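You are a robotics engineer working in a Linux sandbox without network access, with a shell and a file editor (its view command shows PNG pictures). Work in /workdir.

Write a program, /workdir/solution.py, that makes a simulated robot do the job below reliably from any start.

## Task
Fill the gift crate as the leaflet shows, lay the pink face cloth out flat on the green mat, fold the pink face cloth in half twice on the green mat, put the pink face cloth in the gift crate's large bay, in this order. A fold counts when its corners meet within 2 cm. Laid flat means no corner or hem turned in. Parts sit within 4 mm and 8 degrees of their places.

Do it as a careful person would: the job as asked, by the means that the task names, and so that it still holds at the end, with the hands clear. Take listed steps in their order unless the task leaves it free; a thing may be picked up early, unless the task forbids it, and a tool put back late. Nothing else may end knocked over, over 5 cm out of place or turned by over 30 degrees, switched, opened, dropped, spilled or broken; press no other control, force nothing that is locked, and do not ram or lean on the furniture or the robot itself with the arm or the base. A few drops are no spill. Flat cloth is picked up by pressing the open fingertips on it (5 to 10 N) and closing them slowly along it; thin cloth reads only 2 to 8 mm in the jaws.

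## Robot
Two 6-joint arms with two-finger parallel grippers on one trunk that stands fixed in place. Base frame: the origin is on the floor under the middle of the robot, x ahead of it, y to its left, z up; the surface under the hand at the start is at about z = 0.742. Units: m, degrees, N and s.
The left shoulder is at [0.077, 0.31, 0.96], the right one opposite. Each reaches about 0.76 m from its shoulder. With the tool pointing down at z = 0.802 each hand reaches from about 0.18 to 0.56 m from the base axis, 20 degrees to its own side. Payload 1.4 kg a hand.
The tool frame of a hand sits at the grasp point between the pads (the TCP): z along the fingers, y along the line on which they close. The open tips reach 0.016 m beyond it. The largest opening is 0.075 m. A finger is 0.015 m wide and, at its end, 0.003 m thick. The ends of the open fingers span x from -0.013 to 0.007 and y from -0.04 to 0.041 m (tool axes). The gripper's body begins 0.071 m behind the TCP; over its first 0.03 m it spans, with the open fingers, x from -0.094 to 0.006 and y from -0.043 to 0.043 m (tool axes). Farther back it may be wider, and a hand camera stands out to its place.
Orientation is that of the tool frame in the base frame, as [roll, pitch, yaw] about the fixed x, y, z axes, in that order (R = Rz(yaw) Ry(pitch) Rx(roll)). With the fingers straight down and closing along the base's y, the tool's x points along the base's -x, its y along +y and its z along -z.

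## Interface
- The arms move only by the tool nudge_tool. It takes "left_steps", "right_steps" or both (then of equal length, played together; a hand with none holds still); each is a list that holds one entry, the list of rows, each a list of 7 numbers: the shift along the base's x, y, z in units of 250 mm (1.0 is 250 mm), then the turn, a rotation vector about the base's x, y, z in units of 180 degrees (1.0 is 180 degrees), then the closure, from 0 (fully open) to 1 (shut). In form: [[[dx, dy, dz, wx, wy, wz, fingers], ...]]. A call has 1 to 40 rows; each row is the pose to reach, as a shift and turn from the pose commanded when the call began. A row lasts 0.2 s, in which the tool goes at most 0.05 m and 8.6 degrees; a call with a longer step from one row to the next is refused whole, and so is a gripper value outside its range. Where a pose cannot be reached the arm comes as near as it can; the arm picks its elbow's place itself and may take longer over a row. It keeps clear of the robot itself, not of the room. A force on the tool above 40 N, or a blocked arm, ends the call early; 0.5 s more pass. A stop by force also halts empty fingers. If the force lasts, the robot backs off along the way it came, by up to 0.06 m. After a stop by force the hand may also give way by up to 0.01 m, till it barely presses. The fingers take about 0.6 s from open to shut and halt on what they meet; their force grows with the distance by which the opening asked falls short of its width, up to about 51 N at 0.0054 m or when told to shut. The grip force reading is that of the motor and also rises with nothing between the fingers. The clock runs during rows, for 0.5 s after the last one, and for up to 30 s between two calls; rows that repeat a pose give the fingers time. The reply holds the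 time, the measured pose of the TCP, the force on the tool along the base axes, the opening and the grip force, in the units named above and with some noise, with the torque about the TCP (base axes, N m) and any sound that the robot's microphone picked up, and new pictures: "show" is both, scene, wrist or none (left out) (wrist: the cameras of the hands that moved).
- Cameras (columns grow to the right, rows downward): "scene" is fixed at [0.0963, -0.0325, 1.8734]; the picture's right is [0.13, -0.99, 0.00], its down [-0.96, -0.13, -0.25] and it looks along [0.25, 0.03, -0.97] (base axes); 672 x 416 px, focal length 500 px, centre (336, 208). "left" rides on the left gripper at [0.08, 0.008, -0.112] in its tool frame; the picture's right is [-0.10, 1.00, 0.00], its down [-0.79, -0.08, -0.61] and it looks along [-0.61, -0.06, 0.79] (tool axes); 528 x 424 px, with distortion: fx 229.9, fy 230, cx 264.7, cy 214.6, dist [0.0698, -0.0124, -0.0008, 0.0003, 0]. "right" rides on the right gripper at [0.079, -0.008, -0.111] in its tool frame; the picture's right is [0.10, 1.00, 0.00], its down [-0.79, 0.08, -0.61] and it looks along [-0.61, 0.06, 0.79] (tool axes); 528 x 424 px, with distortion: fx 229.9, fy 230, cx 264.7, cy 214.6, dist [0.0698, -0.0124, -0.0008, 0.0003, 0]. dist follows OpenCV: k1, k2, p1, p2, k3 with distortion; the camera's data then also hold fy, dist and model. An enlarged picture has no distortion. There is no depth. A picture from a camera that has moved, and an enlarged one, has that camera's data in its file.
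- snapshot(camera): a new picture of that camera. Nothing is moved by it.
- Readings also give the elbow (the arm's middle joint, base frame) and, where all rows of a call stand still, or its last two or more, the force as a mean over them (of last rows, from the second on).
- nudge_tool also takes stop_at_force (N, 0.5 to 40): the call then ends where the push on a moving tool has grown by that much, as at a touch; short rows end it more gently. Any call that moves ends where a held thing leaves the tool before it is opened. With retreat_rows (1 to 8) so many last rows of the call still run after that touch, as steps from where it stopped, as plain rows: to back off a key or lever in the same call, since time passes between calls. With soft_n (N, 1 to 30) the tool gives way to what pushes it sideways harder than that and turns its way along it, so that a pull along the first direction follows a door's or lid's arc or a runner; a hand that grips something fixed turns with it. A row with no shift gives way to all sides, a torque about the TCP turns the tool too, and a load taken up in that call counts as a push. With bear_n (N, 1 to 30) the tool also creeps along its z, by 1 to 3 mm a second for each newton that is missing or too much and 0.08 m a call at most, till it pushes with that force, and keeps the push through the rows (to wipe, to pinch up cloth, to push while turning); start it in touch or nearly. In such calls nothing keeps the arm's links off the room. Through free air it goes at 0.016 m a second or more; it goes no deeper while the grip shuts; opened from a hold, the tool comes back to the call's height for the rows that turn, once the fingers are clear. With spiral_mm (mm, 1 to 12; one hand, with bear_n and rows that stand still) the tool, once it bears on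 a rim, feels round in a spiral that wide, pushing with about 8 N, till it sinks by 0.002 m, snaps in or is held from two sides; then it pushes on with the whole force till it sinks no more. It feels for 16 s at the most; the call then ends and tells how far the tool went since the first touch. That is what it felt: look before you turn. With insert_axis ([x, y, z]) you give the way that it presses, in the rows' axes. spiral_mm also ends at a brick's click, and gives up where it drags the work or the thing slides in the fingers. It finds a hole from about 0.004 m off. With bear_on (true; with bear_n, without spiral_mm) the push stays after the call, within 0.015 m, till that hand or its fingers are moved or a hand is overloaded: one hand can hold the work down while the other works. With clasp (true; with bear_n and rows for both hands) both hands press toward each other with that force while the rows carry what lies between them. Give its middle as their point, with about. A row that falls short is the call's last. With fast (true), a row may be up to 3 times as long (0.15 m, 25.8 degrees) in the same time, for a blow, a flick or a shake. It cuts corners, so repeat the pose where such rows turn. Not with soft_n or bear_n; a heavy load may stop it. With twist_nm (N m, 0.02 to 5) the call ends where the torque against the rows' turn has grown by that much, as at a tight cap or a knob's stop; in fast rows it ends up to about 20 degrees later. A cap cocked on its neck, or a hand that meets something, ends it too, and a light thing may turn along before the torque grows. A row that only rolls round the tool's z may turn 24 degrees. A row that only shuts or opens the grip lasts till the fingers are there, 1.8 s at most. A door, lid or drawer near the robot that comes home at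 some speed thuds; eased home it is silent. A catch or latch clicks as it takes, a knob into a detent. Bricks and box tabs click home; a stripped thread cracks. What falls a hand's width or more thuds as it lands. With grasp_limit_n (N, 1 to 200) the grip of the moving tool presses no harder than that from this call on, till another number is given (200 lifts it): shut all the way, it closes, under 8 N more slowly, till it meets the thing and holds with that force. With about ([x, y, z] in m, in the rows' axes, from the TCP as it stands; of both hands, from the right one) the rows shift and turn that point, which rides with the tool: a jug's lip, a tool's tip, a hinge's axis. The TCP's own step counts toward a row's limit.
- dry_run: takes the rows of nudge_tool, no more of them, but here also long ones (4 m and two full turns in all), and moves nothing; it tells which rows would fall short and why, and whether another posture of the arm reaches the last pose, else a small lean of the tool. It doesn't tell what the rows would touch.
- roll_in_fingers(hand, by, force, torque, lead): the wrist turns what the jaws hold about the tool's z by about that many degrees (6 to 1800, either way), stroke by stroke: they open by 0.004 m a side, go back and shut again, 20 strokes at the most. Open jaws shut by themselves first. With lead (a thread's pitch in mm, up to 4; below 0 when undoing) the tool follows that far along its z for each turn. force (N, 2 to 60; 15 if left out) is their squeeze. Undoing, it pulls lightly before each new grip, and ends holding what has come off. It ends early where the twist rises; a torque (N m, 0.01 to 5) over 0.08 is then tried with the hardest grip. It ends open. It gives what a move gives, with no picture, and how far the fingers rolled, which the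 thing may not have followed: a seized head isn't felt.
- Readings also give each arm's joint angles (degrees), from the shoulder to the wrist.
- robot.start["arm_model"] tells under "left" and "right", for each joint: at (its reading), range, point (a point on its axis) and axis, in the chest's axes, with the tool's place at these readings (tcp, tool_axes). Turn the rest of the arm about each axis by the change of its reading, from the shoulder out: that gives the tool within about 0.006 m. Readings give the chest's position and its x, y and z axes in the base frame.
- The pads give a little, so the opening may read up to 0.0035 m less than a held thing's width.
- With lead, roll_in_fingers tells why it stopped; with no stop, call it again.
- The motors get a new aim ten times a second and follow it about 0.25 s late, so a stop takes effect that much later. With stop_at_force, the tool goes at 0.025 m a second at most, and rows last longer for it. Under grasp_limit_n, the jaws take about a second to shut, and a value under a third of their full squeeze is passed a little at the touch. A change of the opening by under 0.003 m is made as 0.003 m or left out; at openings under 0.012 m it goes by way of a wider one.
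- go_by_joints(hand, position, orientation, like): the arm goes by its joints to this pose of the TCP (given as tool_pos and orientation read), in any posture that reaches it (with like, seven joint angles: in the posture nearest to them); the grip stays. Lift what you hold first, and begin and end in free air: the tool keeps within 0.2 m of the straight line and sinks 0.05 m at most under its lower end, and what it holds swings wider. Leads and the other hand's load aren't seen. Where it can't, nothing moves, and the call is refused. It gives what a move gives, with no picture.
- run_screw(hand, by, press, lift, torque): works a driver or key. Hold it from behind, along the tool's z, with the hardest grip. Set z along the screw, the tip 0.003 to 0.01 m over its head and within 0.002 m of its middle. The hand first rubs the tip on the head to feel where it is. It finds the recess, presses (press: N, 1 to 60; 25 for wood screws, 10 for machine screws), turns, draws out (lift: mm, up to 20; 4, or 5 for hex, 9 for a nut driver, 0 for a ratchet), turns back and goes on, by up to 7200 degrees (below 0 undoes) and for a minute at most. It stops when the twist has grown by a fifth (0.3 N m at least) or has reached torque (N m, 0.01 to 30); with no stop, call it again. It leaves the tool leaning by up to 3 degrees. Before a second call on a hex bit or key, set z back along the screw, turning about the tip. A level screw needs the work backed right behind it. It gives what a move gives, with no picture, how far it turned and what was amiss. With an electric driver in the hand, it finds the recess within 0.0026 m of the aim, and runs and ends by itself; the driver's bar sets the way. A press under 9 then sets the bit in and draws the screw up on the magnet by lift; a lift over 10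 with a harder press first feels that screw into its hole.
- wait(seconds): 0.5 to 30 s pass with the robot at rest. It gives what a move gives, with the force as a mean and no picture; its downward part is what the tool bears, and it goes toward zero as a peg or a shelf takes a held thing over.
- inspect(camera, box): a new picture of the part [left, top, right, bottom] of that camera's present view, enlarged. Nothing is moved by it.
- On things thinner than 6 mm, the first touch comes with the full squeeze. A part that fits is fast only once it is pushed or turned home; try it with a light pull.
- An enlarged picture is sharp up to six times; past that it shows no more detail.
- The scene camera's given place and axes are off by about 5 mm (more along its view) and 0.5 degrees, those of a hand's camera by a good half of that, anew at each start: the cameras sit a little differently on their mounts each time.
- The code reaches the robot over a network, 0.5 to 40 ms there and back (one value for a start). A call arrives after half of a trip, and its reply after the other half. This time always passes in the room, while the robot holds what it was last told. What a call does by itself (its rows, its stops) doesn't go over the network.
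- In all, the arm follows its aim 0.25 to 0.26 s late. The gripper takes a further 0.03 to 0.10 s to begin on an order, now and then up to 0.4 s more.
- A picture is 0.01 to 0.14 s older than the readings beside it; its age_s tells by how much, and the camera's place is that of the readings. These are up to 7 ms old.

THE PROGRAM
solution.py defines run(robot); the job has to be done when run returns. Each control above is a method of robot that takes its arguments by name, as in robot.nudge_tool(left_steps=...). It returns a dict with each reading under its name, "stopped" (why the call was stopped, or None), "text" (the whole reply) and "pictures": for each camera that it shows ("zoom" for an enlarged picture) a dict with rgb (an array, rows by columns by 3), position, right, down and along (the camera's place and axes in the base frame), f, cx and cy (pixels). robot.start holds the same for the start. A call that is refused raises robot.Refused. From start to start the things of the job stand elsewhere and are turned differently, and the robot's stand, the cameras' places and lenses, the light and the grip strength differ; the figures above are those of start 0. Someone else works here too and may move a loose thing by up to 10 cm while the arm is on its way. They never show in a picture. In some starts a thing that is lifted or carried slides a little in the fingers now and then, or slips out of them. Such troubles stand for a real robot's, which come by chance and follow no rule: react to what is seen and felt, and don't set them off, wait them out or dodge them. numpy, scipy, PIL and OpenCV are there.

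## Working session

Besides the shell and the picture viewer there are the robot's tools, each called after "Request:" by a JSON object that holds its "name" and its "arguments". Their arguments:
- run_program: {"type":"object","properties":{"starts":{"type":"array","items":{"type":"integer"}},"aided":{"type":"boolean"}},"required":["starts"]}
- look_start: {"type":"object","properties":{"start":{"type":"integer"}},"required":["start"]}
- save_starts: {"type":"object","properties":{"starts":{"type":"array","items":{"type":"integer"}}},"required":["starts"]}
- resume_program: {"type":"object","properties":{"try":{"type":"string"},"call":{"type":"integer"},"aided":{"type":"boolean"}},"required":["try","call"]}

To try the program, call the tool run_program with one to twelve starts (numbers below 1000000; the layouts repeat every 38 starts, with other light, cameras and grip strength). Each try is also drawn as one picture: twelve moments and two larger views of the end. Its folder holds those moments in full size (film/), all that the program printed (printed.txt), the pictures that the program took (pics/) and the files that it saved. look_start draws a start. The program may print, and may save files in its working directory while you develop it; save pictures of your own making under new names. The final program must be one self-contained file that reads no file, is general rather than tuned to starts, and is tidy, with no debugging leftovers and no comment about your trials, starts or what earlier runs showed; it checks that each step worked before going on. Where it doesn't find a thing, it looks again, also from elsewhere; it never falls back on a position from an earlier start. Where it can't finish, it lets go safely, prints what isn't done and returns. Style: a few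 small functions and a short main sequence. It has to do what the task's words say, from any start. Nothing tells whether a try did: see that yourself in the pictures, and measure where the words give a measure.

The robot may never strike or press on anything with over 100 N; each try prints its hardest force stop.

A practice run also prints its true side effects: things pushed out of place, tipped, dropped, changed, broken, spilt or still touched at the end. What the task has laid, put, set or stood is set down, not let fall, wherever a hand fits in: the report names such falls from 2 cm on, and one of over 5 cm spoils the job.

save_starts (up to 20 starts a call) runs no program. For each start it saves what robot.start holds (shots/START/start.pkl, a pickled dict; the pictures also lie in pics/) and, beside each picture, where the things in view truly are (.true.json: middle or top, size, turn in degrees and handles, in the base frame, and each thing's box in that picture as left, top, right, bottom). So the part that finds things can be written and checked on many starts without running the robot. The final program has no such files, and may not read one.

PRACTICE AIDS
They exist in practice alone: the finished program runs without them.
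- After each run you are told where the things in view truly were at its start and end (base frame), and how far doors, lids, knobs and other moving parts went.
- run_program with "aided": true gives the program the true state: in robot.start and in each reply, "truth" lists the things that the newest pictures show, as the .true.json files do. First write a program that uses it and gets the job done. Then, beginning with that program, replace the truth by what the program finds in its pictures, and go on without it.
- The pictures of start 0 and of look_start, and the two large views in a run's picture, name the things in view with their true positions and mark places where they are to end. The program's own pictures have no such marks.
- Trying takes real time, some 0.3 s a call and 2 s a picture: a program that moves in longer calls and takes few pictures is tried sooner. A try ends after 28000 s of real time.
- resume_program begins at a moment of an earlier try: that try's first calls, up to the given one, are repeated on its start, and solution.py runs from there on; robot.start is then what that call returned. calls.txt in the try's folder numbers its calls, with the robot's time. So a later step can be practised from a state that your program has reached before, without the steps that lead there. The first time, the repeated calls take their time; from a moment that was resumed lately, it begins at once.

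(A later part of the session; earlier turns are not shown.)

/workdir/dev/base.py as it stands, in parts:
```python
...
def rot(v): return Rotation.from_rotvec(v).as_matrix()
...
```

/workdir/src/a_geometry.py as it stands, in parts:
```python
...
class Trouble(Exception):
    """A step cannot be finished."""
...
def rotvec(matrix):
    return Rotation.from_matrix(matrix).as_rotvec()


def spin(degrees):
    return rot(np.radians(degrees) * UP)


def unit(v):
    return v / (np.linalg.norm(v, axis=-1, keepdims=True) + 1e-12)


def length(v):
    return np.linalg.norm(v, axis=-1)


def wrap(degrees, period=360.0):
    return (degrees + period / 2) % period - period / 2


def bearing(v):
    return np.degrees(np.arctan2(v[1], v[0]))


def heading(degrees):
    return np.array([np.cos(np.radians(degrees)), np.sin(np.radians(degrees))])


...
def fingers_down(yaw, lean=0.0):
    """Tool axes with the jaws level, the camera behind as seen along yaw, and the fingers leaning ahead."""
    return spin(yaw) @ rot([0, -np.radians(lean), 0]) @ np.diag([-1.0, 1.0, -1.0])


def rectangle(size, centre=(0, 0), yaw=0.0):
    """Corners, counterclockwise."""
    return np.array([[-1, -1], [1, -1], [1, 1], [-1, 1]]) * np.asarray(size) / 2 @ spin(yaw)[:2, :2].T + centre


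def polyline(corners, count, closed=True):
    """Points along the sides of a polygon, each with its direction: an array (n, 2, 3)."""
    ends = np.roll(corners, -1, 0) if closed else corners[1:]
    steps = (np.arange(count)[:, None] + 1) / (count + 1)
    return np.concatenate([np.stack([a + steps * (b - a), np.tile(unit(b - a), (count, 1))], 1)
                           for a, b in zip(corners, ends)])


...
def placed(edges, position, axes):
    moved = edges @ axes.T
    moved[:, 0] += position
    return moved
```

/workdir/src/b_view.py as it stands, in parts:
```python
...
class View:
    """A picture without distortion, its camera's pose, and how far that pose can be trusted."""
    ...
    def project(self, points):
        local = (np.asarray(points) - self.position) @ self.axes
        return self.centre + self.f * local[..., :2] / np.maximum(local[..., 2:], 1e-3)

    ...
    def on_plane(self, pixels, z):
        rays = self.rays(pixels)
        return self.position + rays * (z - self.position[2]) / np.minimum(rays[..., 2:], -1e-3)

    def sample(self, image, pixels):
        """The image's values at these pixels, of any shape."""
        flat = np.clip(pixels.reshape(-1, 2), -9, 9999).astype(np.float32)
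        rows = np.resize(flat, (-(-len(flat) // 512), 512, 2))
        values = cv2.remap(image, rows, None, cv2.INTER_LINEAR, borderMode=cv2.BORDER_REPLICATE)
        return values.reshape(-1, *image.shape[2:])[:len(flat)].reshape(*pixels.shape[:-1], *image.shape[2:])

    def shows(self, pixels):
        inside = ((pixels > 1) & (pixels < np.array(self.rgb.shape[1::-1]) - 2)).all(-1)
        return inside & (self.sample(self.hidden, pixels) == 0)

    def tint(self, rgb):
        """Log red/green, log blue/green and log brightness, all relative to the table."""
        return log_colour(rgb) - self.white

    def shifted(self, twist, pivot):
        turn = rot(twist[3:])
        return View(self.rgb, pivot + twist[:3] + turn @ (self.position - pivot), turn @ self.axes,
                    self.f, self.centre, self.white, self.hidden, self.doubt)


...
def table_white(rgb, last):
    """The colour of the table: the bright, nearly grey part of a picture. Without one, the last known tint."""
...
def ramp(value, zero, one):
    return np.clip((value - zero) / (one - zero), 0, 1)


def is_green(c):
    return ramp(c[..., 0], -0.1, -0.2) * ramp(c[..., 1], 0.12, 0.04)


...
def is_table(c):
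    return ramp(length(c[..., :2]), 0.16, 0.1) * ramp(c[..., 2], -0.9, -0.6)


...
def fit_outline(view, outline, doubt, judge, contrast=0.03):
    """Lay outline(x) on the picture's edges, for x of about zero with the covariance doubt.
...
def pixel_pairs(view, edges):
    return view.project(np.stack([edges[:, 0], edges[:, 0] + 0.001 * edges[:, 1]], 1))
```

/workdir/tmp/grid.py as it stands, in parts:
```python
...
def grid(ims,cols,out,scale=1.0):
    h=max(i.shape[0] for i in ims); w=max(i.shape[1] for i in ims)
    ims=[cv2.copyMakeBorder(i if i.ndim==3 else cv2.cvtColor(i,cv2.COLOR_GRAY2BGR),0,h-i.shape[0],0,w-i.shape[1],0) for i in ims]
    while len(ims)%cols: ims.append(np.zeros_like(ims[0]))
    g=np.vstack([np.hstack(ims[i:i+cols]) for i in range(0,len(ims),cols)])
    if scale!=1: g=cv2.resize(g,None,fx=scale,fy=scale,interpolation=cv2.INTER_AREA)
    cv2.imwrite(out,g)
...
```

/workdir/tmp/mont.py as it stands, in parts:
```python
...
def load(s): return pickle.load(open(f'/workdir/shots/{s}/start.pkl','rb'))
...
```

View /workdir/tmp/a.png

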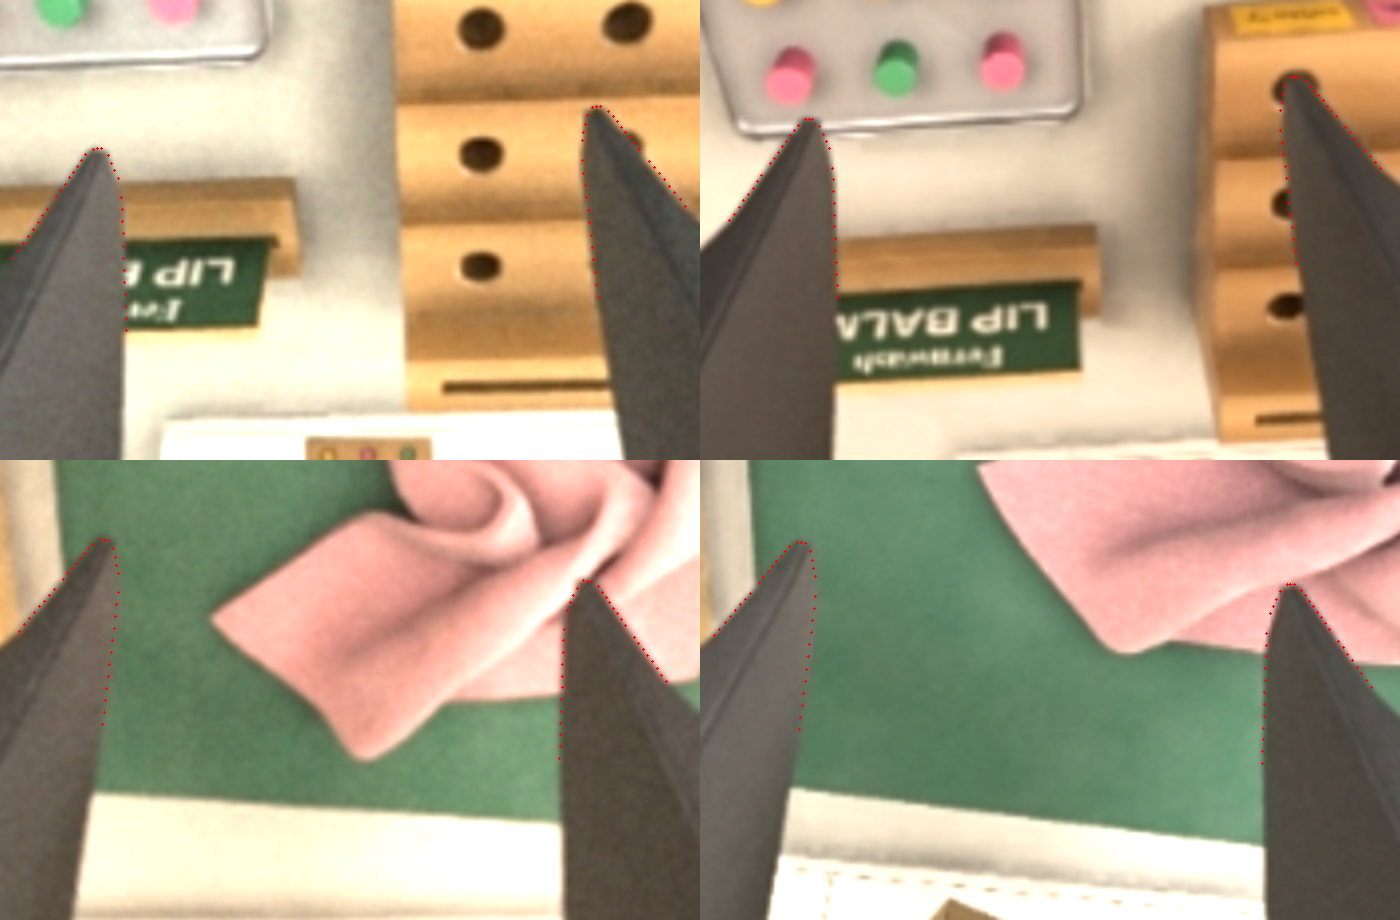

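```bash
cd /workdir; cat > src/c_arm.py <<'E'

# ---------------------------------------------------------------- arms

JOINTS = [0, 1, 3, 4, 5, 6]  # the third reading belongs to no joint
UPPER_ARM, FOREARM, WRIST, HAND, HAND_OFFSET, ELBOW_STRAIGHT = 0.2638, 0.2522, 0.0743, 0.165, 0.0441, 13.6
CAMERA = np.array([0.08, 0.0, -0.112])
FINGER_EDGE = np.array([[0.0056, 0.0080, -0.012], [0.0056, 0.0055, 0.002], [0.0056, 0.0030, 0.016],
                        [0.0056, 0.0006, 0.016], [-0.0018, -0.0002, 0.016], [-0.022, 0.0007, 0.0]])
FINGER_BASE = np.array([[0.0056, 0.022, -0.05], [0.0056, 0.022, -0.065], [0.0056, 0.0, -0.065], [-0.08, 0.0, -0.05]])
PALM = np.array(list(itertools.product((-0.094, 0.006), (-0.048, 0.048), (-0.06, -0.15))))


def both_fingers(points, gap):
    one = points + [0, gap / 2, 0]
    return one, one * [1, -1, 1]


class Arm:
    """Kinematics and the latest readings of one arm."""

    def __init__(self, name, start):
        model, chest = start["arm_model"][name], np.array(start["chest position"])
        self.name, self.side = name, 1 if name == "left" else -1
        self.zero, self.limits = np.array(model["at"]), np.array(model["range"])
        self.points, self.axes = np.array(model["point"]) + chest, np.array(model["axis"], float)
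        self.home = np.array(model["tcp"]) + chest, np.array(model["tool_axes"]).T
        self.base = at(self.points[0], self.points[1, 2])
        self.opening = OPEN
        self.finger_fits = [(np.zeros(3), np.eye(3) / 0.003 ** 2)]
        self.read(start)

    def read(self, reply):
        self.position = np.array(reply[self.name + "_tool_pos"])
        self.turn = Rotation.from_euler("xyz", reply[self.name + "_orientation"], degrees=True).as_matrix()
        self.joints = np.array(reply[self.name + "_joint angles"])
        self.gap = reply[self.name + "_finger_gap"]
        self.force = np.array(reply.get(self.name + "_mean force", reply[self.name + "_ft_force"]))

    @property
    def finger_offset(self):
        """Where the fingers are seen by the hand's camera, against where they should be (tool axes)."""
        return np.linalg.solve(sum(w for _, w in self.finger_fits), sum(w @ x for x, w in self.finger_fits))

    def forward(self, joints):
        """The tool's position and axes, and a point and the axis of each joint."""
        turn, shift, lines = np.eye(3), np.zeros(3), []
        for i in JOINTS:
            lines.append((turn @ self.points[i] + shift, turn @ self.axes[i]))
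            step = rot(self.axes[i] * np.radians(joints[i] - self.zero[i]))
            turn, shift = turn @ step, shift + turn @ (self.points[i] - step @ self.points[i])
        return turn @ self.home[0] + shift, turn @ self.home[1], lines

    def inverse(self, position, turn):
        """Joint angles for a pose; beyond reach the elbow's angle falls below straight."""
        along = turn[:, 2]
        wrist = position - HAND * along - HAND_OFFSET * turn[:, 0] - self.base
        out = unit(at(wrist, 0.0))
        pitch = np.arctan2(along @ out, along[2]) % (2 * np.pi)
        r, h = wrist @ out - 0.02 - WRIST * np.sin(pitch), wrist[2] - WRIST * np.cos(pitch)
        cosine = np.clip((r * r + h * h - UPPER_ARM ** 2 - FOREARM ** 2) / (2 * UPPER_ARM * FOREARM), -1, None)
        bend = np.arccos(min(cosine, 1))
        shoulder = np.degrees(np.arctan2(r, h) - np.arctan2(FOREARM * np.sin(bend), UPPER_ARM + FOREARM * np.cos(bend)))
        elbow = np.degrees(bend) + ELBOW_STRAIGHT - 60 * max(cosine - 1, 0)
        yaw_axis = np.cos(pitch) * out - np.sin(pitch) * UP
        roll = np.degrees(np.arctan2(np.cross(yaw_axis, turn[:, 0]) @ along, yaw_axis @ turn[:, 0]))
        swing = np.degrees(np.arcsin(np.clip(along @ np.cross(UP, out), -1, 1)))
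        return np.array([-self.side * bearing(out), shoulder, 0, elbow, np.degrees(pitch) - shoulder - elbow,
                         90 + self.side * swing, -self.side * roll])

    def slack(self, position, turn):
        """Degrees left to the nearest joint limit or to a stretched elbow; below zero the pose is out of reach."""
        joints = self.inverse(position, turn)
        room = np.minimum(joints - self.limits[:, 0], self.limits[:, 1] - joints)[JOINTS]
        return min(room.min(), (joints[3] - ELBOW_STRAIGHT - 6) / 2)

    def outward(self, xy):
        return bearing(np.asarray(xy)[:2] - self.base[:2])

    def distance(self, xy):
        return length(np.asarray(xy)[:2] - self.base[:2])


def twist_columns(lines, pivot):
    return np.array([np.r_[np.cross(axis, pivot - point), axis] for point, axis in lines]).T


@dataclass
class Stance:
    """How the unknown errors move one camera in one posture. Twists are a shift of the pivot and a turn."""
    camera: str
    joints: np.ndarray
    shared: np.ndarray
    own: np.ndarray
    play: np.ndarray

    @staticmethod
    def of(camera, pivot, arm=None, joints=np.zeros(7)):
        slide = np.eye(6)[:, :2] * 0.012
        shared = np.c_[slide, twist_columns([([0.4, 0, MAT_Z], UP)], pivot) * 0.02]
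        if arm is None:
            return Stance(camera, joints, shared, np.diag([0.006] * 3 + [0.009] * 3), np.diag([1e-4] * 6))
        _, turn, lines = arm.forward(joints)
        jacobian = twist_columns(lines, pivot)
        mount = np.kron(np.diag([0.007, 0.03]), turn)
        return Stance(camera, joints, shared, np.c_[mount, jacobian * 0.025, np.eye(6)[:, :3] * 0.003],
                      jacobian * np.radians([0.35, 0.35, 0.45, 0.6, 0.7, 0.9]))

    def covariance(self, other):
        common = self.shared @ other.shared.T
        if self.camera != other.camera:
            return common
        apart = length(self.joints - other.joints)
        alike = 1.5 * np.exp(-0.5 * (apart / 60) ** 2) + 0.25 * np.exp(-apart / 6)
        return common + self.own @ other.own.T + alike * self.play @ other.play.T


class Calibration:
    """Learns from pictures of known things how far the cameras are from where they are read (a Gaussian process)."""

    def __init__(self):
        self.records, self.gram, self.weights = [], np.zeros((0, 0)), np.zeros(0)

    def cross(self, stance):
        blocks = [stance.covariance(old) @ root.T for old, root, _ in self.records]
        return np.concatenate(blocks, 1) if blocks else np.zeros((6, 0))

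    def twist(self, stance):
        return self.cross(stance) @ self.weights

    def doubt(self, stance):
        cross = self.cross(stance)
        known = cross @ np.linalg.solve(self.gram, cross.T)
        return stance.covariance(stance) - known + 0.06 * stance.play @ stance.play.T + 1e-8 * np.eye(6)

    def learn(self, stance, correction, information):
        """Take in a fit that corrected twist(stance), made with doubt(stance) as its prior."""
        values, vectors = np.linalg.eigh(information)
        root = (vectors * np.sqrt(np.maximum(values, 1.0))).T
        measured = root @ self.twist(stance) + root @ correction + np.linalg.solve(
            root.T, np.linalg.solve(self.doubt(stance), correction))
        cross = root @ self.cross(stance)
        own = root @ (stance.covariance(stance) + 0.03 * stance.play @ stance.play.T) @ root.T + np.eye(6)
        self.gram = np.block([[self.gram, cross.T], [cross, own]])
        self.records.append((stance, root, measured))
        self.weights = np.linalg.solve(self.gram, np.concatenate([m for _, _, m in self.records]))

E
cat > tmp/cal3.py <<'E'
for f in ('a_geometry','b_view','c_arm'): exec(open(f'/workdir/src/{f}.py').read())
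import pickle
np.set_printoptions(precision=1,suppress=True,linewidth=200)
def undist(c):
    K=np.array([[c['f'],0,c['cx']],[0,c['fy'],c['cy']],[0,0,1]])
    return cv2.undistort(c['rgb'],K,c['dist']).astype(np.float32)
def mask(v,p,R,gap):
    m=np.zeros(v.rgb.shape[:2],np.uint8)
    for P in (*both_fingers(np.r_[FINGER_EDGE,FINGER_BASE],gap),PALM):
        cv2.fillConvexPoly(m,cv2.convexHull(np.clip(v.project(p+P@R.T),-3000,3000).astype(np.int32)),1)
    return cv2.dilate(m,np.ones((9,9)))
MATS={15:(0.383,0.075),17:(0.483,-0.075),9:(0.383,0.025)}
import sys; sys.path.insert(0,'/workdir/tmp'); from grid import grid
ims=[]
for s,mat in MATS.items():
    L=pickle.load(open(f'runs/007_start{s}/log.pkl','rb')); st=L[-1]; cal=Calibration(); A={h:Arm(h,st) for h in ('left','right')}
    E=polyline(at(rectangle(MAT_SIZE,mat),MAT_Z),60); out=[]
    for r in L[:-1]:
        for h,c in r['pictures'].items():
            if h=='scene': continue
            a=A[h]; a.read(r); rgb=undist(c)
            v=View(rgb,c['position'],np.stack([c['right'],c['down'],c['along']],1),c['f'],np.array([c['cx'],c['cy']]),table_white(rgb,None))
            v.hidden=mask(v,a.position,a.turn,a.gap)
            S=Stance.of(h,a.position,a,a.joints); tw=cal.twist(S); D=cal.doubt(S)
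            f=fit_outline(v.shifted(tw,a.position),lambda x:pixel_pairs(v.shifted(tw+x,a.position),E),D,lambda i,o:is_green(i)*is_table(o))
            cal.learn(S,f.x,f.information)
            out.append(np.r_[f.x[:3]*1000,np.degrees(f.x[3:]),f.met.sum(),f.share*100,f.x@np.linalg.solve(D,f.x),1000*np.linalg.norm((cal.twist(S)-tw-f.x)[:3])])
            if s==17 and len(out)%3==1:
                im=rgb[:,:,::-1].astype(np.uint8).copy(); im[v.hidden>0]+=40
                for u,m in zip(v.shifted(tw+f.x,a.position).project(E[:,0]),f.met): cv2.circle(im,tuple(np.clip(u,-99,999).round().astype(int)),1,(0,255,0) if m else (0,0,255),-1)
                ims.append(im)
    out=np.array(out)
    if s==17: print(out)
    k=[i for i in range(26) if i%13>2]; print(s,'rms',np.sqrt((out[k]**2).mean(0)))
grid(ims,3,'/workdir/tmp/a.png',0.8)
E
time python3 tmp/cal3.py
```

```text
15 rms [  1.7   2.4   1.1   0.4   0.4   0.7 104.8  87.3   3.    0.1]
[[ -3.2   5.4  -3.3   2.7   0.4  -2.7  61.   87.1   2.    0. ]
 [  8.    1.3   3.3   3.    0.1   0.6 118.   90.8   2.2   0. ]
 [ -1.8   2.3   2.    1.1  -0.   -0.  139.   90.8   1.4   0.1]
 [ -0.2  -4.3   2.2  -0.3  -0.5   0.3 187.   94.    1.6   0.1]
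 [ -0.7   3.3   0.7   0.4  -0.   -0.2 111.   97.4   1.9   0.1]
 [  2.3  -1.8   0.8  -0.7  -0.4   0.4 122.   96.8   1.8   0.1]
 [  0.5  -0.4   0.5  -0.2  -0.1  -0.  108.   84.4   0.1   0. ]
 [  0.6   2.1   1.2   0.4  -0.1   0.3  96.   88.9   1.6   0.1]
 [ -1.   -1.7  -1.5  -0.1   0.2  -0.   87.   94.6   0.5   0.1]
 [ -0.8  -0.4  -0.9  -0.    0.3   0.3 123.   96.9   0.5   0.1]
 [  0.5  -1.5   0.7  -0.1  -0.1   0.   86.   88.7   0.5   0.1]
 [  1.2  -0.9   3.5  -0.2  -0.3   0.3  99.   87.6   1.5   0.1]
 [ -0.9  -1.1   0.   -0.1   0.1  -0.5 103.   95.4   0.5   0.1]
 [  0.   17.3   0.1   2.9  -3.5   2.5 143.   93.5   4.5   0. ]
 [ -3.3   6.2  -0.8   0.5  -0.8  -0.1 107.   89.9   1.5   0. ]
 [  0.1   0.   -1.2   0.1  -0.1   0.2  97.   94.2   0.3   0. ]
 [ -0.7  -3.5  -0.8   0.2  -0.2   0.6 130.   97.    1.5   0. ]
 [  1.3  -0.   -1.1   0.3   0.3  -0.4 140.   92.1   1.7   0.1]
 [  0.3   0.8  -0.2   0.4  -0.2  -0.1  87.   82.9   0.4   0. ]
 [ -0.8  -1.   -1.2   0.1   0.2  -0.2  74.   92.5   0.2   0. ]
 [  2.1   2.    2.2   0.9  -0.7  -0.3  78.   96.3   1.7   0.1]
 [ -0.9  -1.2  -0.1   0.2   0.1  -0.7 100.   96.2   1.2   0. ]
 [ -0.6  -1.6  -0.3  -0.2   0.    0.1  58.   95.1   0.3   0. ]
 [ -0.1  -0.5   1.2  -0.4  -0.3  -0.3 132.   71.7   0.5   0. ]
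 [  0.9   1.3   0.7   0.2  -0.2   0.6  89.   93.7   1.    0.1]
 [  0.7  -2.    0.   -0.4  -0.2  -0.1  52.   92.9   0.6   0.1]]
17 rms [  1.    1.9   1.3   0.4   0.3   0.3 107.4  91.9   1.2   0.1]
9 rms [  1.4   2.1   0.9   0.4   0.3   0.3 103.4  86.3   0.9   0.1]
real	0m2.887s
user	0m5.103s
sys	0m0.117s
```

View /workdir/tmp/a.png

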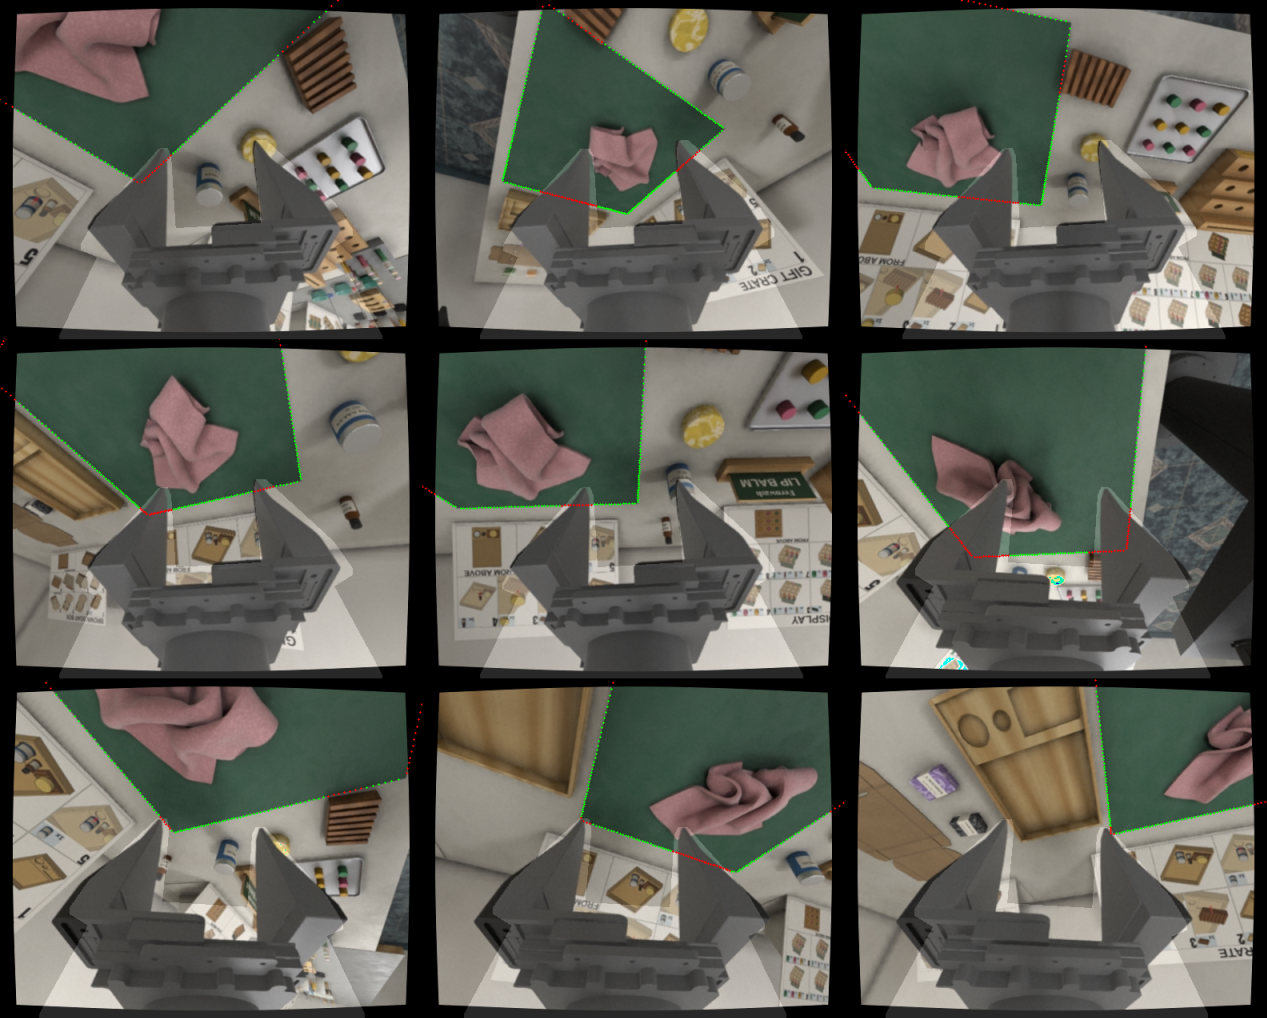

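```bash
cd /workdir
sed -i 's/\[\[0.0056, 0.022, -0.05\], \[0.0056, 0.022, -0.065\]/[[0.0056, 0.024, -0.05], [0.0056, 0.027, -0.065]/' src/c_arm.py
cat > src/d_rig.py <<'E'

# ---------------------------------------------------------------- moving and looking

SAFE_Z = 0.835  # above everything that stands on the table within reach


@dataclass
class Goal:
    """A pose of a tool and an opening of its fingers; what is left out stays as it is."""
    position: np.ndarray = None
    turn: np.ndarray = None
    opening: float = None


def lowest(position, turn):
    """Height of the lowest point of a hand."""
    points = np.r_[np.concatenate(both_fingers(FINGER_EDGE, OPEN)), PALM, [CAMERA]] @ turn.T + position
    return min(points[:-1, 2].min(), points[-1, 2] - 0.022)


def mat_edge(inside, outside):
    return is_green(inside) * is_table(outside)


def finger_edge(inside, _outside):
    return ramp(length(inside[..., :2] - [-0.03, 0.1]), 0.25, 0.15) * ramp(inside[..., 2], -0.4, -0.7)


class Rig:
    """The robot, moved and seen in true coordinates."""

    def __init__(self, robot):
        self.robot = robot
        self.left, self.right = self.arms = [Arm(name, robot.start) for name in ("left", "right")]
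        self.frames = {name: [0, 0, *picture["rgb"].shape[1::-1]] for name, picture in robot.start["pictures"].items()}
        self.whites, self.wide = {}, {}
        self.calibration = Calibration()
        self.mat, self.mat_yaw = None, 0.0

    def other(self, arm):
        return self.right if arm is self.left else self.left

    def call(self, control, **arguments):
        reply = getattr(self.robot, control)(**arguments)
        for arm in self.arms:
            arm.read(reply)
        return reply

    def corrected(self, arm, position, turn, joints):
        twist = self.calibration.twist(Stance.of(arm.name, position, arm, joints))
        true_turn = rot(twist[3:]) @ turn
        return position + twist[:3] + true_turn @ arm.finger_offset, true_turn

    def pose(self, arm):
        """The true position and axes of a tool."""
        return self.corrected(arm, arm.position, arm.turn, arm.joints)

    def reading(self, arm, position, turn):
        """The pose that is read when the tool truly has this one."""
        read, read_turn = position, turn
        for _ in range(2):
            true, true_turn = self.corrected(arm, read, read_turn, arm.inverse(read, read_turn))
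            read, read_turn = read + position - true, turn @ true_turn.T @ read_turn
        return read, read_turn

    def slack(self, arm, position, turn):
        return arm.slack(*self.reading(arm, position, turn))

    def play(self, rows, **options):
        """Send rows of read poses and openings, by hand. Returns why the motion stopped early, or None."""
        origins = {arm: (arm.position, arm.turn) for arm in rows}
        for first in range(0, len(next(iter(rows.values()))), 40):
            steps = {}
            for arm, path in rows.items():
                (position, turn), part = origins[arm], path[first:first + 40]
                steps[arm.name + "_steps"] = [[[*((p - position) / 0.25).tolist(), *(rotvec(t @ turn.T) / np.pi).tolist(),
                                                float(np.clip(1 - o / OPEN, 0, 1))] for p, t, o in part]]
                origins[arm], arm.opening = part[-1][:2], part[-1][2]
            stopped = self.call("nudge_tool", **steps, **options)["stopped"]
            if stopped:
                return stopped
        return None

    def through(self, paths, speed=0.2, rest=0, **options):
        """Move in straight lines through read poses and openings, all hands in step, at up to speed (m/s)."""
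        rows = {arm: [(arm.position, arm.turn, arm.opening)] for arm in paths}
        for stops in zip(*paths.values()):
            legs = {arm: (rows[arm][-1], stop[0] - rows[arm][-1][0], rotvec(stop[1] @ rows[arm][-1][1].T), stop[2])
                    for arm, stop in zip(paths, stops)}
            count = int(np.ceil(max(max(length(shift) / (0.2 * speed), length(turn) / min(0.14, speed), 1e-3)
                                    for _, shift, turn, _ in legs.values())))
            for arm, ((position, axes, opening), shift, turn, wanted) in legs.items():
                rows[arm] += [(position + t * shift, rot(t * turn) @ axes, opening + t * (wanted - opening))
                              for t in np.arange(1, count + 1) / count]
        return self.play({arm: path[1:] + path[-1:] * rest for arm, path in rows.items()}, **options)

    def move(self, goals, speed=0.2, **options):
        """Move in straight lines through each hand's list of goals."""
        paths = {}
        for arm, wanted in goals.items():
            (position, turn), opening, paths[arm] = self.pose(arm), arm.opening, []
            for goal in wanted:
                position = position if goal.position is None else np.asarray(goal.position, float)
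                turn = turn if goal.turn is None else goal.turn
                opening = opening if goal.opening is None else goal.opening
                paths[arm].append((*self.reading(arm, position, turn), opening))
        return self.through(paths, speed, **options)

    def go(self, arm, position=None, turn=None, opening=None, speed=0.2, **options):
        return self.move({arm: [Goal(position, turn, opening)]}, speed, **options)

    def shift(self, arm, by, speed=0.1, **options):
        return self.through({arm: [(arm.position + by, arm.turn, arm.opening)]}, speed, **options)

    def settle(self, goals, within=0.0015, speed=0.1):
        """Go to a pose with each hand, and again while friction leaves one short of it."""
        for _ in range(3):
            stopped = self.move({arm: [goal] for arm, goal in goals.items()}, speed)
            if stopped or all(length(self.pose(arm)[0] - goal.position) < within for arm, goal in goals.items()):
                return stopped
        return None

    def fingers(self, arm, opening, rows=2, **options):
        steps = [(arm.position, arm.turn, arm.opening + (opening - arm.opening) * (i + 1) / rows) for i in range(rows)]
        return self.play({arm: steps + steps[-1:]}, **options)

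    def travel(self, arm, position, turn, opening=None, floor=SAFE_Z, speed=0.22):
        """Go by the joints, with the hand above floor between the two ends."""
        opening = arm.opening if opening is None else opening
        end = self.reading(arm, np.asarray(position, float), turn)
        ends = [(p + UP * max(floor - lowest(p, t), 0), t) for p, t in ((arm.position, arm.turn), end)]
        first, last = (arm.inverse(*pose) for pose in ends)
        path = [(*ends[0], arm.opening)] if ends[0][0][2] > arm.position[2] + 0.003 else []
        for t in np.linspace(0, 1, int(abs(last - first).max() / 14) + 2)[1:-1]:
            p, axes, _ = arm.forward(first + t * (last - first))
            path.append((p + UP * max(floor - lowest(p, axes), 0), axes, opening))
        if ends[1][0][2] > end[0][2] + 0.003:
            path.append((*ends[1], opening))
        return self.through({arm: path + [(*end, opening)]}, speed)

    def park(self, arm):
        """Take a hand out of the other's way."""
        position, turn = arm.base + [0.17, arm.side * 0.24, 0.02], fingers_down(arm.side * 55)
        if length(arm.position - position) > 0.04:
            self.travel(arm, position, turn, OPEN, floor=0.9)

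    def picture(self, camera, box):
        """A picture with the camera's pose as it is read."""
        data = self.robot.inspect(camera=camera, box=[int(round(b)) for b in box])["pictures"]["zoom"]
        view = View(data["rgb"].astype(np.float32), np.array(data["position"]),
                    np.stack([data["right"], data["down"], data["along"]], 1), data["f"],
                    np.array([data["cx"], data["cy"]]), hidden=np.zeros(data["rgb"].shape[:2], np.uint8))
        if box == self.frames[camera]:
            self.whites[camera] = table_white(view.rgb, self.whites.get(camera))
            self.wide[camera] = view.f, view.centre
        view.white = self.whites[camera]
        return view

    def look(self, camera, at_points=None, landmarks=None):
        """A view by a camera, the whole or enlarged on some points, its pose refined on the mat or on landmarks."""
        arm = next((arm for arm in self.arms if arm.name == camera), None)
        if arm is not None:
            self.call("wait", seconds=0.5)
        pivot = arm.position if arm else np.array([0.1, 0.0, 1.8])
        stance = Stance.of(camera, pivot, arm, arm.joints) if arm else Stance.of(camera, pivot)
        box = self.frames[camera] if at_points is None else self.box(camera, at_points)
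        view = self.picture(camera, box)
        if arm is not None:
            self.study_fingers(arm, view)
        if self.mat is not None:
            edges, judge = landmarks or (polyline(at(self.mat_corners(), MAT_Z), 70), mat_edge)
            twist = self.calibration.twist(stance)
            fit = fit_outline(view.shifted(twist, pivot), lambda x: pixel_pairs(view.shifted(twist + x, pivot), edges),
                              self.calibration.doubt(stance), judge)
            self.last_fit = fit
            if fit.met.sum() >= 15 and fit.share > 0.25:
                self.calibration.learn(stance, fit.x, fit.information)
        view.doubt = self.calibration.doubt(stance)
        return view.shifted(self.calibration.twist(stance), pivot)

    def box(self, camera, points):
        """The part of a camera's picture in which these points lie."""
        arm = next((arm for arm in self.arms if arm.name == camera), None)
        if arm is None:
            position, axes = self.scene_pose
        else:
            position, turn = self.pose(arm)
            position = position + turn @ (arm.mount[0] - arm.finger_offset)
            axes = turn @ arm.mount[1]
        pixels = View(None, position, axes, *self.wide[camera]).project(points)
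        size = np.array(self.frames[camera][2:])
        half = np.minimum((np.ptp(pixels, axis=0) / 2 + 6).clip(size / 12), size / 2)
        middle = np.clip((pixels.max(0) + pixels.min(0)) / 2, half, size - half)
        return [*(middle - half), *(middle + half)]

    def study_fingers(self, arm, view):
        """Mask the hand in its own camera's picture, and measure where the open fingers are."""
        def in_view(points):
            return view.project(arm.position + (points + arm.finger_offset) @ arm.turn.T)

        if len(arm.finger_fits) < 5 and arm.gap > OPEN - 0.001:
            one, two = both_fingers(FINGER_EDGE, OPEN)
            edges = np.r_[polyline(one, 7, False), polyline(two[::-1], 7, False)]
            fit = fit_outline(view, lambda x: pixel_pairs(view, placed(edges, arm.position + arm.turn @ x, arm.turn)),
                              np.eye(3) * 0.003 ** 2, finger_edge)
            if fit.met.sum() > 0.6 * len(edges):
                arm.finger_fits.append((fit.x, fit.information))
        for piece in (*both_fingers(np.r_[FINGER_EDGE, FINGER_BASE], arm.gap), PALM):
            cv2.fillConvexPoly(view.hidden, cv2.convexHull(in_view(piece).clip(-9000, 9000).astype(np.int32)), 1)
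        view.hidden = cv2.dilate(view.hidden, np.ones((2 * int(view.f / 100) + 1,) * 2))

    def mat_corners(self):
        return rectangle(MAT_SIZE, self.mat, self.mat_yaw)

    def on_mat(self, x, y):
        """A place given from the mat's middle along its sides."""
        return self.mat + spin(self.mat_yaw)[:2, :2] @ [x, y]


def grid(centre, half, step):
    """Points of a level square grid: rows go along y and columns along x."""
    ticks = np.arange(-half, half + step / 2, step)
    return np.stack(np.meshgrid(ticks, ticks), -1) + centre[:2]


def from_above(view, points, z):
    """The tints that a view shows at points of a level plane, and whether it shows them."""
    pixels = view.project(at(points, z))
    return view.tint(view.sample(view.rgb, pixels)), view.shows(pixels)


def find_mat(rig):
    """Find the green mat, by the fixed camera and the hands' cameras."""
    points, step = grid(np.array([0.45, 0.0]), 0.7, 0.005), 0.005
    for attempt in range(3):
        evidence = np.zeros(points.shape[:2], np.float32)
        for camera, trust in (("scene", 1.0), ("left", 0.2), ("right", 0.2)):
            view = rig.look(camera)
            colours, seen = from_above(view, points, MAT_Z)
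            evidence += trust * seen * (is_green(colours) - is_table(colours))
            if camera == "scene":
                rig.scene_pose = view.position, view.axes
        found = []
        for yaw in np.arange(-30, 30.1, 1.5):
            shape = (abs(grid(np.zeros(2), 0.28, step) @ spin(yaw)[:2, :2]) <= MAT_SIZE / 2).all(-1)
            score = cv2.GaussianBlur(cv2.filter2D(evidence, -1, np.float32(shape / shape.sum())), (0, 0), 1)
            found.append((score.max() - 1e-4 * abs(yaw), yaw, np.unravel_index(score.argmax(), score.shape)))
        score, yaw, cell = max(found)
        if score > (0.45 if attempt == 0 else 0.2):
            rig.mat, rig.mat_yaw = points[cell], yaw
            return
        for arm in rig.arms:
            rig.travel(arm, arm.base + [0.22, arm.side * (0.2 - 0.3 * attempt), 0.03], fingers_down(arm.side * 15 * (1 - 3 * attempt)))
    raise Trouble("the green mat was not found")

E
python3 - <<'E'
s=open('/workdir/src/c_arm.py').read()
s=s.replace("""        self.read(start)

""","""        self.read(start)
        camera = start["pictures"][name]
        self.mount = (self.turn.T @ (camera["position"] - self.position),
                      self.turn.T @ np.stack([camera["right"], camera["down"], camera["along"]], 1))

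""")
open('/workdir/src/c_arm.py','w').write(s)
E
cat > dev/dbg.py <<'E'

# ---- DEV helpers
import pickle, os
np.set_printoptions(precision=4, suppress=True, linewidth=200)
def log(*a):
    with open('log.txt','a') as f: print(*a, file=f)
def mm(v): return (np.asarray(v)*1000).round(1).tolist()
def truth(r,name):
    for t in r.get('truth',[]):
        if t['name']==name: return t
class Spy:
    def __init__(s,robot): s.r=robot; s.start=robot.start; s.Refused=robot.Refused; s.n=0; s.last=robot.start; s.T={}; s.note(robot.start); s.clock=0
    def note(s,r):
        for t in r.get('truth',[]): s.T[t['name']]=t
    def __getattr__(s,k):
        def f(**kw):
            s.n+=1; r=getattr(s.r,k)(**kw); s.last=r; s.note(r); s.clock=r.get('clock',s.clock); return r
        return f
def save_state(rig,name,*extra):
    rb=rig.robot; rig.robot=None; pickle.dump(({k:v for k,v in rig.__dict__.items()},extra),open(f'{name}.pkl','wb')); rig.robot=rb; log('STATE',name,'call',rb.n)
def shot(rig,tag,top=0.85):
    P=np.concatenate([at(rig.mat_corners(),z) for z in (MAT_Z,top)])
    v=rig.picture('scene',rig.box('scene',P)); rig.nshot=getattr(rig,'nshot',0)+1
    cv2.imwrite(f's{rig.nshot:02d}_{tag}.png',v.rgb[:,:,::-1]); t=rig.robot.T.get('pink face cloth')
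    if t: log(tag,t['lies_open'],t['top_z'],(np.array(t['own_corners'])*1000).astype(int).tolist())
    return t
def brief(rig,tag,arms=None):
    log(tag,(rig.robot.last.get('stopped') or '')[:70],*[f"{a.name[0]} {mm(rig.pose(a)[0]+TIP*rig.pose(a)[1][:,2])} f{a.force.round(1)} gap{a.gap*1000:.1f}" for a in arms or rig.arms])
E
cat > tmp/t.py <<'E'
import glob,json
for f in sorted(glob.glob('/workdir/src/[a-d]_*.py')): exec(open(f).read())
import pickle
class Fake:
    def __init__(s,n): s.start=pickle.load(open(f'/workdir/shots/{n}/start.pkl','rb'))
    def wait(s,**k): return s.start
    def inspect(s,camera,box):
        c=dict(s.start['pictures'][camera])
        if 'dist' in c: c['rgb']=cv2.undistort(c['rgb'],np.array([[c['f'],0,c['cx']],[0,c['fy'],c['cy']],[0,0,1]]),c['dist'])
        return {'pictures':{'zoom':c}}
def true(s):
    T={}
    for c in ('scene','left','right'):
        for t in json.load(open(f'/workdir/shots/{s}/pics/000_{c}.true.json'))['things']: T[t['name']]=t
    return T
if __name__=='__main__':
  for s in range(38):
    mat=np.array(true(s)["gift crate's large bay"]['top'][:2])+[-0.019,0.325]
    rig=Rig(Fake(s))
    try: find_mat(rig); rig.look('scene'); print(s,((rig.mat-mat)*1000).round(),rig.mat_yaw,rig.last_fit.met.sum(),end=' | ')
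    except AttributeError as e: print(s,'needs more',end=' | ')
E
cp tmp/t.py tmp/fake.py; python3 tmp/t.py
```

```text
0 [-3.  0.] 0.0 207 | 1 [-3.  5.] 0.0 250 | 2 [-3.  0.] 0.0 277 | 3 [7. 5.] 0.0 253 | 4 [-8. -5.] 0.0 183 | 5 [-8. -5.] 0.0 205 | 6 [-3.  5.] 0.0 201 | 7 [-8.  0.] 0.0 213 | 8 [17. -5.] 0.0 229 | 9 [2. 0.] 0.0 237 | 10 [ -3. -15.] 0.0 160 | 11 [-8.  5.] 0.0 274 | 12 [7. 5.] 0.0 222 | 13 needs more | 14 [ 2. -5.] 0.0 220 | 15 [-3.  5.] 0.0 230 | 16 [-3. 10.] 0.0 245 | 17 [ -3. -10.] 0.0 220 | 18 [-8.  0.] 0.0 225 | 19 [-3. 10.] 0.0 232 | 20 [-8. -5.] 0.0 202 | 21 [-3.  0.] 0.0 200 | 22 [2. 5.] 0.0 228 | 23 [ 2. -5.] 0.0 177 | 24 [-18.   0.] 0.0 250 | 25 [17.  5.] 0.0 237 | 26 [22. -5.] 0.0 205 | 27 [ 7. -5.] 0.0 166 | 28 [-3.  0.] 0.0 218 | 29 [  7. -15.] 0.0 112 | 30 [17. 10.] 0.0 166 | 31 [-8. 10.] 0.0 248 | 32 [  7. -20.] 0.0 223 | 33 needs more | 34 [-3.  0.] 0.0 241 | 35 [ 7. 10.] 0.0 106 | 36 [ 2. -5.] 0.0 257 | 37 [ 2. 10.] 0.0 224 | 
```

```bash
cd /workdir; cp tmp/t.py tmp/fake.py; cat > tmp/t2.py <<'E'
__name__='x'; exec(open('/workdir/tmp/fake.py').read())
np.set_printoptions(precision=3,suppress=True)
V={s:Rig(Fake(s)).look('scene') for s in (0,5,8,9,14,6,27,4)}
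r=least_squares(lambda x:np.r_[V[5].project([x[0],-x[1],x[2]])-[234,314],V[5].project([x[0],x[1],x[2]])-[211,131],V[14].project([x[0],x[1],x[2]])-[181,46]],[.1,.4,.85]); print('plate',r.x,r.fun)
# leaflet corners (start 14, 8 have mat .433/.483,-.025)
print('leaflet bottom',V[14].on_plane(np.array([[429,90],[508,240]]),0.742)[:,:2]-[.433,-.025],V[8].on_plane(np.array([[315,142],[470,145]]),0.742)[:,:2]-[.483,-.025])
for a,b,c in (([315,27],[1120-672,916-832],'tl'),([493,35],[1213-672,975-832],'tr')):
    r=least_squares(lambda x:np.r_[V[8].project(x+[.483,-.025,0])-a,V[5].project(x+[.433,-.075,0])-b],[.4,0,.95]); print(c,r.x,r.fun)
print('other leaflet',V[8].on_plane(np.array([[9,123],[187,129]]),0.742)[:,:2]-[.483,-.025])
import json
for n in ('display sign','sign rest','gift leaflet','cap tray'):
    for s in range(38):
        T=true(s)
        if n in T: t=T[n]; print(n,np.array(t['centre'])-np.r_[np.array(T["gift crate's large bay"]['top'][:2])+[-0.019,0.325],0],t['size'],t['yaw']); break
print({n for s in range(38) for n in true(s)})
E
python3 tmp/t2.py
```

```text
plate [0.169 0.427 0.848] [ 6.566  0.13  -9.043 -3.41  -0.814  4.058]
leaflet bottom [[ 0.292  0.211]
 [ 0.295 -0.214]] [[ 0.209  0.059]
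 [ 0.224 -0.358]]
tl [0.303 0.056 1.079] [-0.941  3.933  3.532 -2.423]
tr [ 0.292 -0.331  1.096] [-0.95   3.396  2.312 -1.702]
other leaflet [[0.22  0.898]
 [0.229 0.409]]
display sign [0.075 0.425 0.78 ] [0.13, 0.006, 0.07] -90.0
sign rest [0.075 0.425 0.749] [0.15, 0.044, 0.018] -90.0
gift leaflet [0.323 0.012 0.873] [0.42, 0.193, 0.265] -84.0
cap tray [-0.08   0.425  0.744] [0.15, 0.15, 0.009] -90.0
{'display sign', 'yellow cap', 'pink cap', 'gift leaflet', 'soap dish', 'gift crate', 'round soap', 'lip balm display', 'salt jar', "gift crate's large bay", 'sign rest', 'mint lip balm', 'rose lip balm', 'pink face cloth', 'cap tray', 'bath oil vial', 'green cap', 'honey lip balm', 'green mat'}
```

```bash
cd /workdir
cat >> src/d_rig.py <<'E'

def clear_of_room(rig, position, turn):
    """Whether a hand above the mat keeps off the robot's stand and the leaflets that lean behind the mat."""
    points = np.r_[PALM, [CAMERA * 1.2, [0, 0, TIP], [-0.11, 0, -0.2]]] @ turn.T + position
    ahead = (points[:, :2] - rig.mat) @ heading(rig.mat_yaw)
    at_stand = (points[:, 0] < 0.185) & (abs(points[:, 1]) < 0.45) & (points[:, 2] < 0.91)
    return not at_stand.any() and (ahead < 0.19 + 0.35 * (points[:, 2] - TABLE_Z)).all() and points[:, 0].min() > 0.1


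def viewpoints(rig, arm, points, distances=(0.26, 0.32, 0.38, 0.44, 0.5, 0.56)):
    """Poses from which a hand's camera shows these points past its fingers, best first, each with its yaw."""
    middle, found = points.mean(0), []
    for yaw, lean, distance in itertools.product(arm.outward(middle) + np.arange(-105, 106, 15), (-12, 0, 12, 24, 36), distances):
        turn = fingers_down(yaw, lean)
        axes = turn @ arm.mount[1]
        sight = axes @ unit(np.array([0, -0.46, 1]))
        eye = middle - distance * sight
        position = eye - turn @ arm.mount[0]
        if arm.slack(position, turn) < 7 or lowest(position, turn) < SAFE_Z or not clear_of_room(rig, position, turn):
            continue
        local = (points - eye) @ axes
        u, v = local[:, :2].T / local[:, 2]
        margin = np.minimum(np.minimum(1.05 - abs(u), v + 0.88), np.clip(0.8 * (abs(u) - 0.35), 0, 0.5) - 0.12 - v)
        over_stand = points[:, 0] + (eye[0] - points[:, 0]) * (0.89 - points[:, 2]) / (eye[2] - points[:, 2]) - 0.17
        missed = np.minimum(np.minimum(margin, 3 * over_stand), 0).mean()
        effort = abs(arm.inverse(position, turn) - arm.joints).max() / 400
        found.append((30 * missed - distance - sight[2] - effort, yaw, position, turn))
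    return [pose[1:] for pose in sorted(found, key=lambda pose: -pose[0])]


def tour(rig, arm, points, count, apart=40, **options):
    """Take a hand's camera to places, some degrees apart, from which it sees these points."""
    used = []
    for yaw, position, turn in viewpoints(rig, arm, points, **options):
        if len(used) < count and all(abs(wrap(yaw - old)) >= apart for old in used):
            used.append(yaw)
            rig.travel(arm, position, turn)
            yield

E
cat > dev/cl.py <<'E'
def start_rig(robot):
    rig=Rig(Spy(robot)); find_mat(rig)
    b=rig.robot.T["gift crate's large bay"]['top']; rig.off=rig.mat-(np.array(b[:2])+[-0.019,0.325])
    rig.look('scene')
    for arm in rig.arms:
        rig.park(rig.other(arm))
        for _ in tour(rig,arm,at(rig.mat_corners(),MAT_Z),3):
            rig.look(arm.name); f=rig.last_fit; log(arm.name,f.met.sum(),round(f.share,2),mm(f.x[:3]),np.degrees(f.x[3:]).round(1),mm(arm.finger_offset))
    return rig
def load_rig(robot,path):
    d,extra=pickle.load(open(path,'rb')); rig=Rig.__new__(Rig); rig.__dict__.update(d); rig.robot=Spy(robot); rig.call('wait',seconds=0.5); return rig
def corners(rig,tag,top=0.85): return np.array(shot(rig,tag,top)['own_corners'])+np.r_[rig.off,0]
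def press_close(rig,arms,force=7,rows=8,mode='bear'):
    for a in arms:
        rig.shift(a,-0.03*UP,stop_at_force=4); brief(rig,' touch',[a])
        still=[(a.position,a.turn,a.opening)]
        close=[(a.position,a.turn,a.opening*(1-(i+1)/rows)) for i in range(rows)]
        if mode=='bear': rig.play({a:still*3+close},bear_n=force)
        elif mode=='axis': rig.play({a:still*3+close},bear_n=force,insert_axis=[0,0,-1])
        else: rig.play({a:[(p-mode*UP,t,o) for p,t,o in still*2+close+close[-1:]]})
        brief(rig,' shut',[a])
def pinch(rig,T,gap=0.05,**kw):
    for a,(xy,R) in T.items(): rig.travel(a,at(xy,0.81)-TIP*R[:,2],R,gap,floor=0.81)
    rig.settle({a:Goal(at(xy,0.756)-TIP*R[:,2],R) for a,(xy,R) in T.items()},0.003); brief(rig,' near',list(T))
    press_close(rig,list(T),**kw)
def tipgoal(p,R,o=None): return Goal(np.asarray(p)-TIP*R[:,2],R,o)
E
cat > dev/e4.py <<'E'
def run(robot):
    rig=start_rig(robot); L,R=rig.arms; save_state(rig,'cal')
    c=corners(rig,'start')[:,:2]; mid=c.mean(0)
    RL,RR=fingers_down(-15,30),fingers_down(0,20)
    rig.park(R)
    try: pinch(rig,{R:(c[2]+0.032*unit(mid-c[2]),RR),L:(c[3]+0.032*unit(mid-c[3]),RL)},mode='axis')
    except Exception as e: print(e); return
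    rig.look('left'); rig.look('right')
    rig.move({a:[Goal(rig.pose(a)[0]+0.08*UP)] for a in rig.arms},0.1); brief(rig,'lift')
    T=fingers_down(0,35)
    def both(pts,w): return {a:[tipgoal(at(rig.on_mat(x,a.side*w/2),z),T) for x,z in pts] for a in rig.arms}
    rig.move(both([(0.08,1.0)],0.19),0.15); brief(rig,'up'); shot(rig,'up',1.05); save_state(rig,'up')
E
cat > mk.sh <<'E'
#!/bin/bash
cd /workdir; cat src/*.py > solution.py; for f in "$@"; do cat dev/$f.py >> solution.py; done; python3 -m py_compile solution.py
E
chmod +x mk.sh; ./mk.sh dbg cl e4
```

```text
(no output)
```

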